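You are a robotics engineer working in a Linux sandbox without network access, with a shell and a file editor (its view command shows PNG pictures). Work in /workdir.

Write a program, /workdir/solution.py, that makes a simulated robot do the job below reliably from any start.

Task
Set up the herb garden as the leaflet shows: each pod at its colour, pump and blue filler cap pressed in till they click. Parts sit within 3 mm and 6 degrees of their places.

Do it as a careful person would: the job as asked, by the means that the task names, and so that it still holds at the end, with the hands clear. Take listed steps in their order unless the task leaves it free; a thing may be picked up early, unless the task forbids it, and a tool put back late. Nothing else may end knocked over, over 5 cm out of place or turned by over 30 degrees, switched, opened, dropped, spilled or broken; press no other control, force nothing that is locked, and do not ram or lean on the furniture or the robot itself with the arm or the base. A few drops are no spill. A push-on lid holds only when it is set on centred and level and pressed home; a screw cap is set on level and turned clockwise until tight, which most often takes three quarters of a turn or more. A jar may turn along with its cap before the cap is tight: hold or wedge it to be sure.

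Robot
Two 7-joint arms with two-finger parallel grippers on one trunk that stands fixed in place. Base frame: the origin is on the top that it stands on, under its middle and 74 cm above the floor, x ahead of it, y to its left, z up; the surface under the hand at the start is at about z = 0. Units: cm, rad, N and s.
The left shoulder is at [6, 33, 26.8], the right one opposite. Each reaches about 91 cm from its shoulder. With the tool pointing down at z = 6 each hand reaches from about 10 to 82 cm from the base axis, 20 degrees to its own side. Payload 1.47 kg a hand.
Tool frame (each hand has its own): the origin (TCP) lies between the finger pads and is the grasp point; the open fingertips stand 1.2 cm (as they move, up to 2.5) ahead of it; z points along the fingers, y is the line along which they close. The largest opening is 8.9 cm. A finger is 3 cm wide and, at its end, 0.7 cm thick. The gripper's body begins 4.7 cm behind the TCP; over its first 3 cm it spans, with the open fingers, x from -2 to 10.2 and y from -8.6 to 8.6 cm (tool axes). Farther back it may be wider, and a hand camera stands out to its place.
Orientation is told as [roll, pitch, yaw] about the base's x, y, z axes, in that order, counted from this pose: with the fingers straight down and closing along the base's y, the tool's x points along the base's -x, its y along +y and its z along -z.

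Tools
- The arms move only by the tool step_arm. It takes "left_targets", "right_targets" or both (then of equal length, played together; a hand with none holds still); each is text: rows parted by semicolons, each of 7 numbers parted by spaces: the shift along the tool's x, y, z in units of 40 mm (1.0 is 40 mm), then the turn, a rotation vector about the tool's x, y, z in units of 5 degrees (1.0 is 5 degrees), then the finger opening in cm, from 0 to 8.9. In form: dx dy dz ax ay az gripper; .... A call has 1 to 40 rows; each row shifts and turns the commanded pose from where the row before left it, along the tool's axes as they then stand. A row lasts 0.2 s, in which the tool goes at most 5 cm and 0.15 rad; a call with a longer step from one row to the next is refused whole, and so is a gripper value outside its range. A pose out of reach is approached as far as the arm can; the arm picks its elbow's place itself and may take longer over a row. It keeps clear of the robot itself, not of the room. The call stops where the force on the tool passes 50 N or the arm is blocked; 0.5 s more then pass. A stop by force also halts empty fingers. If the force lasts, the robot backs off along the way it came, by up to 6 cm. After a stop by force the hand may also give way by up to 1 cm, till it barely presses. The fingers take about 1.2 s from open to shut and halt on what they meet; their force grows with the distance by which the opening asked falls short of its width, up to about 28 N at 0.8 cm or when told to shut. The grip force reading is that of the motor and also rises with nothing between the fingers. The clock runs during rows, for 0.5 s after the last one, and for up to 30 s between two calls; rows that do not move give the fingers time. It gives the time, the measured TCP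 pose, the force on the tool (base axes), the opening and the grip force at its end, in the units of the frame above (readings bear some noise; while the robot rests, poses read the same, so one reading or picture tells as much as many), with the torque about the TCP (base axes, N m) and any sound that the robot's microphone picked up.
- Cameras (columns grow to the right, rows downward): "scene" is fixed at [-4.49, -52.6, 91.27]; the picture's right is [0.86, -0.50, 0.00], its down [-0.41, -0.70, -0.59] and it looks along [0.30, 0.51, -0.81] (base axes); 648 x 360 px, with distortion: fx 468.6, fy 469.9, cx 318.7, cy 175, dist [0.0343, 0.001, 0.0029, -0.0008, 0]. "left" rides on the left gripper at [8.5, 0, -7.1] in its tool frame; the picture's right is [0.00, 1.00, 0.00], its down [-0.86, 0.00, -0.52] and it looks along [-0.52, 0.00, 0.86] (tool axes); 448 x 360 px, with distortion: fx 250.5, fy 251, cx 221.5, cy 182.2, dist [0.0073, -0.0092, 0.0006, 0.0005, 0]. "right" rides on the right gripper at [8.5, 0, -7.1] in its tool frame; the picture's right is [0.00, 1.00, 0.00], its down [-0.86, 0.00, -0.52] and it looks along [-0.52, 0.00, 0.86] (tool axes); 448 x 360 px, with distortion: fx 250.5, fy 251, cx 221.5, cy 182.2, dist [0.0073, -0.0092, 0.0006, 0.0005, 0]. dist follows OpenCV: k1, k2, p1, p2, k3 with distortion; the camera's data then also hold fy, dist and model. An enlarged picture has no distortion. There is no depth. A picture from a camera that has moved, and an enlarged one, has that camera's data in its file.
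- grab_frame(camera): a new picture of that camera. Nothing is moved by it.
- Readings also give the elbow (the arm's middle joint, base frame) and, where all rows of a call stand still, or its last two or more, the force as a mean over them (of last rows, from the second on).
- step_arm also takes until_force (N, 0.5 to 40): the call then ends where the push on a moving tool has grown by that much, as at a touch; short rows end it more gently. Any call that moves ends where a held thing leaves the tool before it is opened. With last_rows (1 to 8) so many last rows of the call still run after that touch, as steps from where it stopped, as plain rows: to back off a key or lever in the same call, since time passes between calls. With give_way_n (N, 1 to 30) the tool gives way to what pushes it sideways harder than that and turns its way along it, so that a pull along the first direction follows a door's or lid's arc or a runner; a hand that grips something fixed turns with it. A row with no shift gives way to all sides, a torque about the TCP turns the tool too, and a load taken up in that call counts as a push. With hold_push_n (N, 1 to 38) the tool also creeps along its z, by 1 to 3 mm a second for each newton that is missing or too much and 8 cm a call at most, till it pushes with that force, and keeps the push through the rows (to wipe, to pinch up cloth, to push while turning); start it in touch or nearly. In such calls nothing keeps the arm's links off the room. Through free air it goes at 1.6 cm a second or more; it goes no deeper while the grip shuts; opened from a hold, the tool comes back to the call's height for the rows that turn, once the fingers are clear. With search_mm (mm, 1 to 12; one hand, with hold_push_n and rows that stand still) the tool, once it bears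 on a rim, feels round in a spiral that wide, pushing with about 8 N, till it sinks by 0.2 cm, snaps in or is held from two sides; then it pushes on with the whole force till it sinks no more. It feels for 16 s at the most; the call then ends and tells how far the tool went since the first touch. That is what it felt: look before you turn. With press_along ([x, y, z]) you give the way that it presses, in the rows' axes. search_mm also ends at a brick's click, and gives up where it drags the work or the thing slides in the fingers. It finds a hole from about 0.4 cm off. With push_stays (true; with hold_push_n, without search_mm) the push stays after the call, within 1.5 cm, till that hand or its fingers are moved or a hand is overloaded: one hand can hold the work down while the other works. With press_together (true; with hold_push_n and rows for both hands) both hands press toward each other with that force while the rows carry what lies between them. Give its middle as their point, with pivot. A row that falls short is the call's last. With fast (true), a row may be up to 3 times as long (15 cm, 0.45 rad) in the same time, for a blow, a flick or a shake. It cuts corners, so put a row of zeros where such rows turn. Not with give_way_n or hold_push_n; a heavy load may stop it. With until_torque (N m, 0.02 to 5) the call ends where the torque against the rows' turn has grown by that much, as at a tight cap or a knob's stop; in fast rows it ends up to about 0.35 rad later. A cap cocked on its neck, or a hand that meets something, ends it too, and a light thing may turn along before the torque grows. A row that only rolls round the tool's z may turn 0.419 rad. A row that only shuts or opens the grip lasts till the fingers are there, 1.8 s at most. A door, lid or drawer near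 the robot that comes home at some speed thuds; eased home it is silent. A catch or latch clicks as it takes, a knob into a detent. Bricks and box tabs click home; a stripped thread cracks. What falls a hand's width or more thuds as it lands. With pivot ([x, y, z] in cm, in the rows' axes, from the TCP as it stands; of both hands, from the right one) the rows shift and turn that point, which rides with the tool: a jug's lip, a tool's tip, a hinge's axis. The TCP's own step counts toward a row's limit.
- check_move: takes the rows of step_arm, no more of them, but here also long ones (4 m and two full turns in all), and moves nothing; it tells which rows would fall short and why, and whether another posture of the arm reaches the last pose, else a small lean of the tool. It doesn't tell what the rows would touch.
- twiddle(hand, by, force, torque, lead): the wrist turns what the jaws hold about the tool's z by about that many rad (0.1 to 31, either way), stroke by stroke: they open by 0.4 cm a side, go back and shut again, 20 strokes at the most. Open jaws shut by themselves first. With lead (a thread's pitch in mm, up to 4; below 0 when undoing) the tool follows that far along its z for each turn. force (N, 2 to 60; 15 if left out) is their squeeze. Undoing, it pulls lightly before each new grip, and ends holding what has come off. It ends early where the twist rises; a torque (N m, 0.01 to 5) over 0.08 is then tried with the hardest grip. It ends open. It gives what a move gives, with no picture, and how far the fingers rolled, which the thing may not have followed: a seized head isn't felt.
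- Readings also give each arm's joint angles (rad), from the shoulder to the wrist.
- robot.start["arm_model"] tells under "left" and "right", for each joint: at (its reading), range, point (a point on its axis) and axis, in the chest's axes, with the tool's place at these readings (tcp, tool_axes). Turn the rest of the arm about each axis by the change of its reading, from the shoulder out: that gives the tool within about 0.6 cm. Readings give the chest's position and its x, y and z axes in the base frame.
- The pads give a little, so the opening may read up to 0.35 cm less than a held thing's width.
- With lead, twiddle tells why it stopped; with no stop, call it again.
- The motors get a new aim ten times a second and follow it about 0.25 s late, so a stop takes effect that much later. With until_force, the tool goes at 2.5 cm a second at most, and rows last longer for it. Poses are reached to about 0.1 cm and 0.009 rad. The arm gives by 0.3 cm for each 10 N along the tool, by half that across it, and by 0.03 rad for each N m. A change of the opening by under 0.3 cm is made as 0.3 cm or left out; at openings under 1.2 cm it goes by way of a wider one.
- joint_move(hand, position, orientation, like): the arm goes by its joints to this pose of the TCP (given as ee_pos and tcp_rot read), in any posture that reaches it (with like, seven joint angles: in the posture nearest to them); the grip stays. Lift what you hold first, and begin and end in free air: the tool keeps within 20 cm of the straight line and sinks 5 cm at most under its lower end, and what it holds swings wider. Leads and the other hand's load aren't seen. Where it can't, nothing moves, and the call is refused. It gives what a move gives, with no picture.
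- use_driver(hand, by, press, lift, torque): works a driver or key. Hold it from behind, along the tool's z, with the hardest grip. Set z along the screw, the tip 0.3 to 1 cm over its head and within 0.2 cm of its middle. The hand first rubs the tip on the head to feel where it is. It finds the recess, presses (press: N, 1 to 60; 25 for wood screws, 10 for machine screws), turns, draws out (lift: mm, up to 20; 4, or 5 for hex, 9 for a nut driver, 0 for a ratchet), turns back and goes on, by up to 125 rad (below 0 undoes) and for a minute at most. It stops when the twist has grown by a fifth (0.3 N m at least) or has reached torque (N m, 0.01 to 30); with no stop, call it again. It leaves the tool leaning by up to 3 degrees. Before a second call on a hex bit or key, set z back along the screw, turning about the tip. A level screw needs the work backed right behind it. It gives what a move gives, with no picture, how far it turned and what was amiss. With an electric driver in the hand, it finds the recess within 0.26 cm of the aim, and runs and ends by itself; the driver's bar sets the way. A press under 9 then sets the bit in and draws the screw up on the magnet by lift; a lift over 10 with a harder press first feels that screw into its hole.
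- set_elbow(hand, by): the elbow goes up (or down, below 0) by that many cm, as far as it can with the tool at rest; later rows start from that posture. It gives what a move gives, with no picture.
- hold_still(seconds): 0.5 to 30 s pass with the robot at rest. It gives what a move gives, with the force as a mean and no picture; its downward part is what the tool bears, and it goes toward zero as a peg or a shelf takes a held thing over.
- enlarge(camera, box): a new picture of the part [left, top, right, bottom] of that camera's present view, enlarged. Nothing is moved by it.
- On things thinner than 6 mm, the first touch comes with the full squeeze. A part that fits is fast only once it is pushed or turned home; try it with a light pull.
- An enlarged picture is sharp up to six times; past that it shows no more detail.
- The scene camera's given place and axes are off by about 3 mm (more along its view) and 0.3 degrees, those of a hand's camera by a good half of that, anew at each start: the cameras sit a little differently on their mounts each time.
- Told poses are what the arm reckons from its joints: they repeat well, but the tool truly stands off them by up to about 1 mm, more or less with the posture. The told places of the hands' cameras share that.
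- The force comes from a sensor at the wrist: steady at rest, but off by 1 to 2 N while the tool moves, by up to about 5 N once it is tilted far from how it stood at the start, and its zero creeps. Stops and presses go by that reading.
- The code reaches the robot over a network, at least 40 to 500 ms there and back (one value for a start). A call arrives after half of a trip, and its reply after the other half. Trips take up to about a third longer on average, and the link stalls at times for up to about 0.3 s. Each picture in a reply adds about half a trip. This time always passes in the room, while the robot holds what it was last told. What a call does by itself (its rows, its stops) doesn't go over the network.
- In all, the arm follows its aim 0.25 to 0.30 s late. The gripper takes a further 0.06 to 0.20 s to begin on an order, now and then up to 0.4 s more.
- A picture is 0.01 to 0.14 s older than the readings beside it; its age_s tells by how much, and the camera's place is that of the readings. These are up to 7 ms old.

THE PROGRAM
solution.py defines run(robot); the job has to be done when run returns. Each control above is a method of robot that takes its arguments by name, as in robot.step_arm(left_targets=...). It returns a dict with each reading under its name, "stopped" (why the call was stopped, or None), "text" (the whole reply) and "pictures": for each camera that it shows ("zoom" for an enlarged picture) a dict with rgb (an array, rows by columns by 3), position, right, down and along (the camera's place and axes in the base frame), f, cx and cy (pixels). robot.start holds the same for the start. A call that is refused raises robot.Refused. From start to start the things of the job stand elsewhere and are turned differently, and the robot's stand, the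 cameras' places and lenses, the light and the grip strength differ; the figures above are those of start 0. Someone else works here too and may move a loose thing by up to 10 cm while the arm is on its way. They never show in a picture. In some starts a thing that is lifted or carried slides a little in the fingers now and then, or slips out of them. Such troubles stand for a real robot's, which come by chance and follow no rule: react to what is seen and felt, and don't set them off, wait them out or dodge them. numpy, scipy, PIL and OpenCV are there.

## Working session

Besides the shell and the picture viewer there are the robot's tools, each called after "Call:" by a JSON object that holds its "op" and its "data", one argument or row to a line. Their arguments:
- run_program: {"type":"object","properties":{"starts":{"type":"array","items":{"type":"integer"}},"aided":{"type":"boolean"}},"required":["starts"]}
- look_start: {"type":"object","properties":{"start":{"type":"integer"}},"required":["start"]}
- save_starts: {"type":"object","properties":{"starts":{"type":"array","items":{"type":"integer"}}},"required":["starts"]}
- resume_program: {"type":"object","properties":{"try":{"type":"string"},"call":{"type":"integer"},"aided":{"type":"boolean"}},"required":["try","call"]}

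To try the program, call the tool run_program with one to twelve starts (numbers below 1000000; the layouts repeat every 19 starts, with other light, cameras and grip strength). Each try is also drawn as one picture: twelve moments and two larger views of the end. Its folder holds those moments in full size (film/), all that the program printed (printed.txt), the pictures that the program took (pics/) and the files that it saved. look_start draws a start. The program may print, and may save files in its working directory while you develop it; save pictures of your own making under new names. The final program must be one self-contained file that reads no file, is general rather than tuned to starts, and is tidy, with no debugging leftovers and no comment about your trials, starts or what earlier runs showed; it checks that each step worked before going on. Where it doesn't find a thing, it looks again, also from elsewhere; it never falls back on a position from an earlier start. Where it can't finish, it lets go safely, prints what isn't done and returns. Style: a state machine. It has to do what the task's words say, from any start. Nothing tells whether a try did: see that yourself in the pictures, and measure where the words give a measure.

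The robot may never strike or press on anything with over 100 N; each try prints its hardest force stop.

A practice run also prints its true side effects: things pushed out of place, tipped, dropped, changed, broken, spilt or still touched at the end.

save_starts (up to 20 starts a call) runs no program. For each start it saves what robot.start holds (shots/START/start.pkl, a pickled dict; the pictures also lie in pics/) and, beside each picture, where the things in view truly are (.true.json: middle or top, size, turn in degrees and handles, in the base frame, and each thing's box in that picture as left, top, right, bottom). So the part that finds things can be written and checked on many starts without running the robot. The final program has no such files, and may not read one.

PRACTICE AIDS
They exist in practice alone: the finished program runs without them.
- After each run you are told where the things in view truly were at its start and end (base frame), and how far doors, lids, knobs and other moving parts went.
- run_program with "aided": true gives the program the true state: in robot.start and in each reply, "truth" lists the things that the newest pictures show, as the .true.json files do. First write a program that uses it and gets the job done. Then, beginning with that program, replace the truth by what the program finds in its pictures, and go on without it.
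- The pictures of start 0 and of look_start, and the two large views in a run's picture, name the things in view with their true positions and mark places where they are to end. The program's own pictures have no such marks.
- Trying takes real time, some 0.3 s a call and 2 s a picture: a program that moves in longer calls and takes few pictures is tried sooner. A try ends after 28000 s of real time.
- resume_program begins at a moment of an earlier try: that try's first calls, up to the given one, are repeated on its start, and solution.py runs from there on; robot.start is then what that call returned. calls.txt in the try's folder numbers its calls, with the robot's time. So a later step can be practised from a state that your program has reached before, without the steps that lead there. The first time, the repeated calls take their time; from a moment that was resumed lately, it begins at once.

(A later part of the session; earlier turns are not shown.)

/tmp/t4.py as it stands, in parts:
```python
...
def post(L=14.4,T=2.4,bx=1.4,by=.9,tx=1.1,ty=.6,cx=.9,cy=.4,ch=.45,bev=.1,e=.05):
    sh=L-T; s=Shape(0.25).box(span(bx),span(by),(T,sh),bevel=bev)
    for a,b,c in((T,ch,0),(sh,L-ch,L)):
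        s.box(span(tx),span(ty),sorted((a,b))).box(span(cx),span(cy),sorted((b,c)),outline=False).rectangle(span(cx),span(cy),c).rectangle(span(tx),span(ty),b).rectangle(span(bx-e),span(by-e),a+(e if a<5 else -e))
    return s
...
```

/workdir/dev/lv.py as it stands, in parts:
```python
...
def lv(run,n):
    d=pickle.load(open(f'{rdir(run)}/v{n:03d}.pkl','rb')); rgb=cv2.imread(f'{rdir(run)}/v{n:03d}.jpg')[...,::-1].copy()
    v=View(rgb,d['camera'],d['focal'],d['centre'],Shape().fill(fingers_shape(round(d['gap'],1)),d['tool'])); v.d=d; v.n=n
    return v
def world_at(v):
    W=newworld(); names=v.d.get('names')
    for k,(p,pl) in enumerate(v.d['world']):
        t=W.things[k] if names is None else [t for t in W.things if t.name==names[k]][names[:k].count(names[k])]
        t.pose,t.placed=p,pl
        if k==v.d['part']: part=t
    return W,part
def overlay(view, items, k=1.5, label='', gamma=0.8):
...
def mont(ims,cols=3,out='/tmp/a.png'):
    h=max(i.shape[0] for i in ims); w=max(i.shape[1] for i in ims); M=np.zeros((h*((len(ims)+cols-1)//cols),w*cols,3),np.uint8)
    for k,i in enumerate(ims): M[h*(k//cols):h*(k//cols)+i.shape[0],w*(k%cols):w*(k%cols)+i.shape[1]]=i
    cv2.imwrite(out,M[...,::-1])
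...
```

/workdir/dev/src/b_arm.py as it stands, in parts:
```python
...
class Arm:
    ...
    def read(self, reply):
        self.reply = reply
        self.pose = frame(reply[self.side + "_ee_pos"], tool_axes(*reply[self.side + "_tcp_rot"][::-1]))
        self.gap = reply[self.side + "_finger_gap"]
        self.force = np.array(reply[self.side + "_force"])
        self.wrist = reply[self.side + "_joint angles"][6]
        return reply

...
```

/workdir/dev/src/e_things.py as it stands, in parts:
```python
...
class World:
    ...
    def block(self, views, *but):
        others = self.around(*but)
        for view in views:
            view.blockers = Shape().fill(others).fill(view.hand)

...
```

View /tmp/a.png

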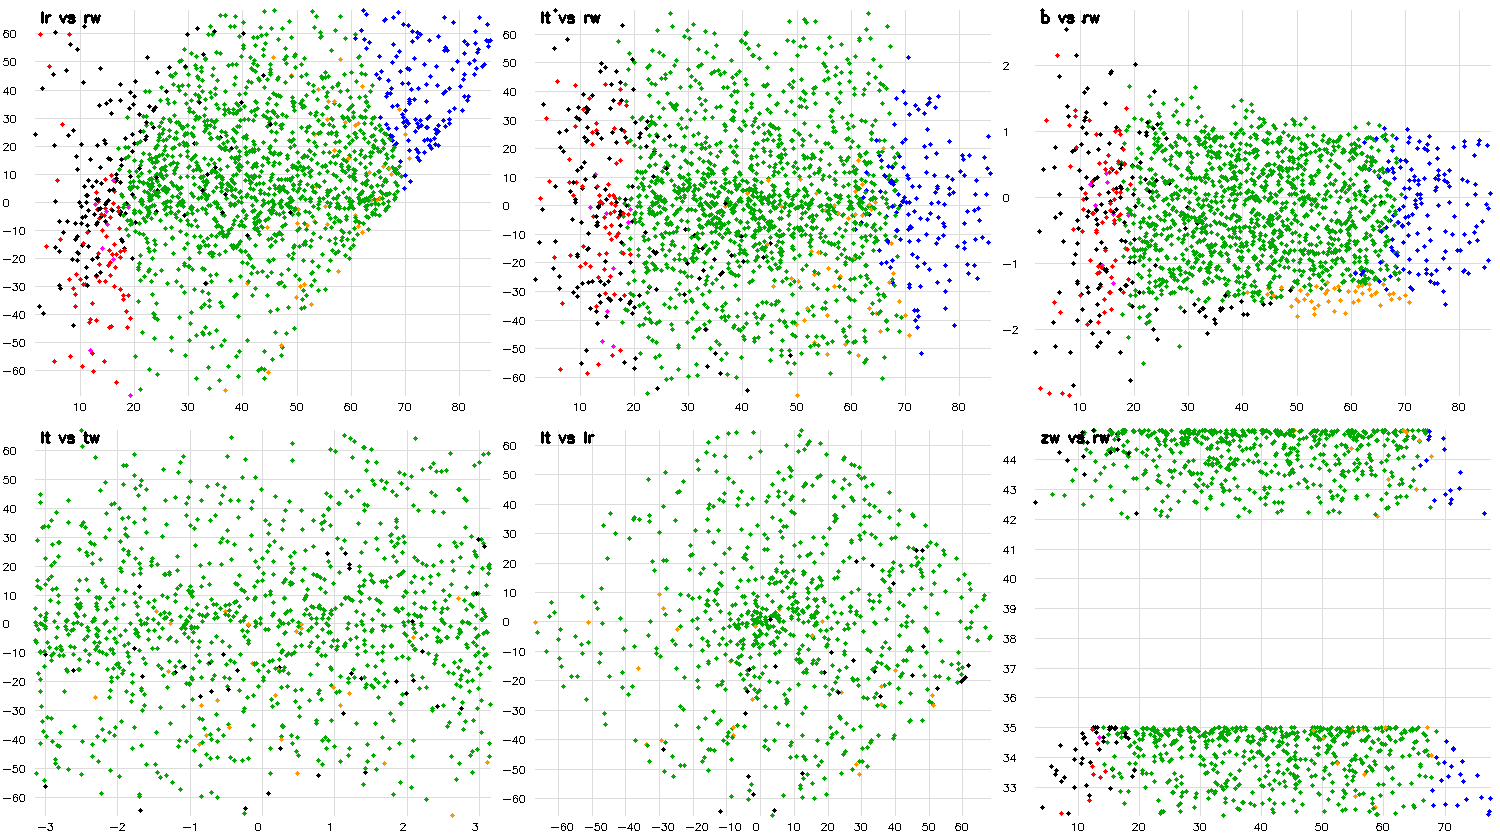

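```bash
cd /workdir/runs; grep -v "check: " 015_start3/log.txt | sed -n '385,512p' | cut -c1-190 | sed 's/| the force on the tool changed by as much.*//'
```

```text
  seats? [ 0.05 -0.01  0.  ]
INSPECT [cap on the deck] right call 447  real 1472
  search v88 cap 0.85
  part [ 28.27 -39.31   0.78] y28.6 t47.2 
APPROACH [cap on the deck] right call 450  real 1485
  confirm v89 cap True merit 0.70 [ 0.   -0.2  -0.04] [ 3.8 -1.3  0.1] 
  part [ 28.29 -39.33   0.54] y28.1 t47.0 
  grip to_seat True pitch 15 lean 32 twist -0.76 open 4.4 [0.   0.   2.28]
PICK [cap on the deck] right call 453  real 1499
  gap 2.75 F before [-0.6  0.1 -0.8] after [-0.5 -0.1 -1. ]
AIM [cap on the deck] right call 459  real 1518
  follow v90 deck True merit 0.75 [-0.06  0.08  0.  ] [ 0.   0.  -0.1]
  in hand v91 True merit 0.74 [-0.06  0.   -0.07] [-0.4 -3.6 -0.2]
  tank [32.26  5.71  0.  ] y-153.2 t0.0  TRUE d[0.   0.14 0.  ] yaw -153.0 tilt 0 | part 
ALIGN [cap on the deck] right call 465  real 1548
  in hand v92 True merit 0.81 [ 0.01  0.   -0.01] [-0.  -0.2 -0.1]
  adjust v92 deck merit 0.73 [-0.01 -0.01  0.  ] [ 0.  0. -0.]  TRUE d[-0.01  0.13  0.  ] yaw -153.0 tilt 0
  tank [32.25  5.71  0.  ] y-153.2 t0.0  TRUE d[-0.01  0.13  0.  ] yaw -153.0 tilt 0 | part 
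INSERT [cap on the deck] right call 469  real 1559
   #471 t791 {'until_force': 5.0} [26.19 -1.26 10.8 ] F[-0.9  0.1  2.6] gap 2.75 STOP 
   #472 t800 {'hold_push_n': 10, 'search_mm': 4} [26.08 -1.78 10.58] F[-0.2  0.7  0.5] gap 2.73 STOP | it sank and bears again, or is held from two sides; the comm {'the right tool went sinc
  let go: errors [0.5  0.05 0.02] F [-0.2  0.7  0.5]
CHECK [cap on the deck] right call 474  real 1653
  adjust v93 deck merit 0.54 [-0.04 -0.44  0.  ] [0.  0.  0.4]  TRUE d[ 0.06 -0.1   0.  ] yaw -152.0 tilt 0
  seated v93 merit 0.86 
INSPECT [post on the tank] left call 476  real 1664
  search v94 post 0.70
  part [32.53 25.94  0.58] y-85.6 t0.0  TRUE d[ 0.03 -0.16 -0.22] yaw -86.0 tilt 0
APPROACH [post on the tank] left call 479  real 1673
  confirm v95 post True merit 0.55 [ 0.03 -0.09  0.47] [-0.  -0.  -0.1]  TRUE d[ 0.06 -0.25  0.25] yaw -86.0 tilt 0
  part [32.58 25.95  0.83] y-86.5 t0.0  TRUE d[ 0.08 -0.15  0.03] yaw -86.0 tilt 0
  grip to_seat True pitch 0 lean 0 twist -1.25 open 3.4 [0.   0.   1.35]
PICK [post on the tank] left call 482  real 1681
  gap 1.8 F before [0.7 0.5 0. ] after [ 0.6  0.1 -0.9]
AIM [post on the tank] left call 488  real 1701
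  follow v96 deck True merit 0.51 [-0.23 -0.16  0.  ] [0.  0.  0.7]
  in hand v97 True merit 0.52 [ 0.03 -0.03 -0.05] [0.2 0.3 0. ]
  tank [31.98  5.1   0.  ] y-152.1 t0.0  TRUE d[-0.16 -0.26  0.  ] yaw -152.0 tilt 0 | part  TRUE d[-1.67 -0.95 -0.02] yaw -153.0 tilt 0
ALIGN [post on the tank] left call 494  real 1721
  in hand v98 True merit 0.40 [ 0.01  0.01 -0.04] [-0.  -0.2 -0.3]
  adjust v98 deck merit 0.54 [0.06 0.05 0.  ] [ 0.   0.  -0.1]  TRUE d[-0.1  -0.21  0.  ] yaw -152.0 tilt 0
  tank [32.04  5.15  0.  ] y-152.2 t0.0  TRUE d[-0.1  -0.21  0.  ] yaw -152.0 tilt 0 | part  TRUE d[-0.25 -0.2   0.17] yaw -152.0 tilt 0
INSERT [post on the tank] left call 496  real 1729
   #500 t844 {'until_force': 5.0} [34.95 -0.32 15.96] F[-0.1  0.3  0.4] gap 1.8 STOP 
  TEST PRESS before [34.95 -0.32 15.96]
   #501 t847 {'hold_push_n': 30} [35.16 -0.74 15.84] F[-0.8  2.5 28.5] gap 1.85  |  
  TEST PRESS after [35.16 -0.74 15.84]
  let go: errors [ 0.43 -0.05  0.01] F [-0.8  2.5 28.5]
  !! TROUBLE Trouble the left hand did not get through (out of reach)
RECOVER [post on the tank] left call 503  real 1788
INSPECT [post on the tank] right call 504  real 1800
  adjust v99 deck merit 0.72 [0.05 0.13 0.  ] [ 0.  0. -0.]  TRUE d[-0.06  0.02  0.  ] yaw -152.0 tilt 0
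  seated v99 merit 0.8  TRUE d[ 0.01 -0.52 -0.05] yaw -152.0 tilt 0
  seats? [0.29 0.   0.03]
  part [35.37 -0.4   4.81] y-152.3 t1.6  TRUE d[ 0.16 -0.04  0.01] yaw -152.0 tilt 0
INSPECT [hood on the post] left call 508  real 1823
  search v100 hood 0.59
  part [31.81 33.88  1.28] y-86.1 t2.0  TRUE d[ 0.18 -0.2  -0.12] yaw -86.0 tilt 0
APPROACH [hood on the post] left call 511  real 1830
  confirm v101 hood True merit 0.81 [-0.04  0.29  0.19] [ 0.2 -2.  -0. ]  TRUE d[ 0.08  0.08 -0.08] yaw -86.0 tilt 0
  part [31.79 34.16  1.45] y-86.0 t0.0  TRUE d[ 0.1   0.07 -0.1 ] yaw -86.0 tilt 0
  grip to_seat True pitch 0 lean 0 twist 1.59 open 3.8 [0.   0.   2.09]
PICK [hood on the post] left call 514  real 1843
  gap 2.2 F before [0.4 0.8 0.3] after [ 0.5  0.4 -1. ]
AIM [hood on the post] left call 518  real 1860
  follow v102 deck True merit 0.56 [ 0.1  -0.07  0.  ] [0.  0.  0.1]
  in hand v103 True merit 0.69 [-0.11 -0.01  0.1 ] [ 0.6 -0.   0.5]
  seated v103 merit 0.66  TRUE d[ 0.26 -0.1   0.01] yaw -152.0 tilt 0
  tank [32.18  5.21  0.  ] y-152.2 t0.0  TRUE d[ 0.04 -0.05  0.  ] yaw -152.0 tilt 0 | part  TRUE d[ 1.39  0.66 -0.08] yaw -152.0 tilt 0
INSERT [hood on the post] left call 524  real 1881
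   #527 t902 {'until_force': 5.0} [35.32 -0.07 23.46] F[0.5 0.6 0.1] gap 2.2 STOP 
   #528 t920 {'hold_push_n': 10, 'search_mm': 4} [35.42 -0.22 23.46] F[0.4 1.2 7.7] gap 2.2  |  {'the left tool went since the first touch': [0.05, -0.05, 0.0]}
  !! TROUBLE Trouble it does not go in
RECOVER [hood on the post] left call 528  real 2013
AIM [hood on the post] left call 529  real 2021
  follow v104 deck True merit 0.60 [-0.01 -0.    0.  ] [0. 0. 0.]
  in hand v105 True merit 0.69 [-0.01 -0.    0.01] [ 0.  -0.1 -0. ]
  seated v105 merit 0.63  TRUE d[0.32 0.03 0.02] yaw -151.0 tilt 0
  tank [32.17  5.21  0.  ] y-152.2 t0.0  TRUE d[ 0.03 -0.05  0.  ] yaw -152.0 tilt 0 | part  TRUE d[ 1.21  0.47 -0.21] yaw -152.0 tilt 0
INSERT [hood on the post] left call 535  real 2033
   #537 t930 {'until_force': 5.0} [35.31 -0.07 23.44] F[ 0.5  0.2 -0.2] gap 2.2 STOP 
   #538 t947 {'hold_push_n': 10, 'search_mm': 4} [35.41 -0.21 23.47] F[-0.3  0.7  6.9] gap 2.2  |  {'the left tool went since the first touch': [0.07, -0.03, 0.0]}
  !! TROUBLE Trouble it does not go in
RECOVER [hood on the post] left call 538  real 2163
AIM [hood on the post] left call 539  real 2171
  follow v106 deck True merit 0.57 [ 0.   -0.02  0.  ] [ 0.   0.  -0.2]
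  in hand v107 True merit 0.72 [ 0.  0. -0.] [-0.1 -0.1 -0.1]
  seated v107 merit 0.66  TRUE d[0.31 0.02 0.04] yaw -151.0 tilt 0
  tank [32.18  5.19  0.  ] y-152.4 t0.0  TRUE d[ 0.03 -0.07  0.  ] yaw -152.0 tilt 0 | part  TRUE d[ 1.31  0.6  -0.13] yaw -151.0 tilt 1
INSERT [hood on the post] left call 545  real 2183
   #547 t957 {'until_force': 5.0} [35.3  -0.12 23.45] F[0.3 0.4 0.4] gap 2.2 STOP 
   #548 t974 {'hold_push_n': 10, 'search_mm': 4} [35.2  -0.19 23.44] F[0.2 1.2 7.8] gap 2.2  |  {'the left tool went since the first touch': [-0.09, -0.05, 0.0]}
  !! TROUBLE Trouble it does not go in
RECOVER [hood on the post] left call 548  real 2306
SET_ASIDE [hood on the post] left call 549  real 2313
  in hand v108 True merit 0.80 [ 0.02  0.01 -0.05] [-0.4 -0.1 -0.2]
   #553 t985 {'until_force': 5.0} [17.72 14.6   4.3 ] F[ 0.6  0.4 -0.1] gap 2.2 STOP 
  let go: errors [ 22.84 -16.95   0.5 ] F [ 0.6  0.4 -0.1]
INSPECT [hood on the post] left call 555  real 2345
  search v109 hood 1.00
  part [17.76 14.62  0.05] y-122.2 t0.0  TRUE d[0.22 0.01 0.  ] yaw -122.0 tilt 0
APPROACH [hood on the post] left call 558  real 2351
  confirm v110 hood True merit 0.73 [-0.15 -0.24 -0.03] [-0.  0.  0.]  TRUE d[ 0.07 -0.23 -0.03] yaw -122.0 tilt 0
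  part [17.61 14.4  -0.02] y-122.2 t0.0  TRUE d[ 0.07 -0.21 -0.07] yaw -122.0 tilt 0
  grip to_seat True pitch 0 lean 0 twist -1.12 open 3.8 [0.   0.   2.09]
PICK [hood on the post] left call 561  real 2365
  gap 2.2 F before [0.1 0.5 0. ] after [ 0.5  0.5 -1.4]
AIM [hood on the post] left call 567  real 2385
  follow v111 deck True merit 0.52 [-0.2  -0.13  0.  ] [0.  0.  0.3]
  in hand v112 True merit 0.66 [-0.18  0.04  0.17] [-1.2  0.3 -0.7]
  seated v112 merit 0.47  TRUE d[ 0.11 -0.08  0.06] yaw -151.0 tilt 0
  tank [31.98  5.07  0.  ] y-152.1 t0.0  TRUE d[-0.16 -0.19  0.  ] yaw -152.0 tilt 0 | part  TRUE d[-1.81 -1.29 -0.13] yaw -151.0 tilt 0
INSERT [hood on the post] left call 573  real 2406
   #577 t1024 {'until_force': 5.0} [34.68 -0.57 23.56] F[0.3 0.5 0.5] gap 2.2 STOP 
   #578 t1032 {'hold_push_n': 10, 'search_mm': 4} [35.08 -0.37 21.14] F[0.1 0.6 0.5] gap 2.2 STOP | it sank and bears again, or is held from two sides; the comm {'the left tool went since th
  TEST PRESS before [35.08 -0.37 21.14]
   #579 t1035 {'hold_push_n': 30} [35.39 -0.96 21.02] F[-0.7 -0.8 29.1] gap 2.2  |  
  TEST PRESS after [35.39 -0.96 21.02]
  let go: errors [ 0.84 -0.41  0.01] F [-0.7 -0.8 29.1]
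  !! TROUBLE Trouble the left hand did not get through (out of reach)
RECOVER [hood on the post] left call 581  real 2528
INSPECT [hood on the post] left call 582  real 2532
  adjust v113 deck merit 0.34 [-0.02 -0.06  0.  ] [0.  0.  0.1]  TRUE d[-0.17 -0.26  0.  ] yaw -152.0 tilt 0
  seated v113 merit 0.69  TRUE d[ 0.58 -1.23 -0.05] yaw -152.0 tilt 4
  seats? [0.55 0.24 0.06]
  part [34.82 -0.53 16.87] y-151.2 t0.0  TRUE d[-0.15 -0.86  0.32] yaw -152.0 tilt 4
FINISH [hood on the post] left call 585  real 2539
END real 2548 calls 586
```

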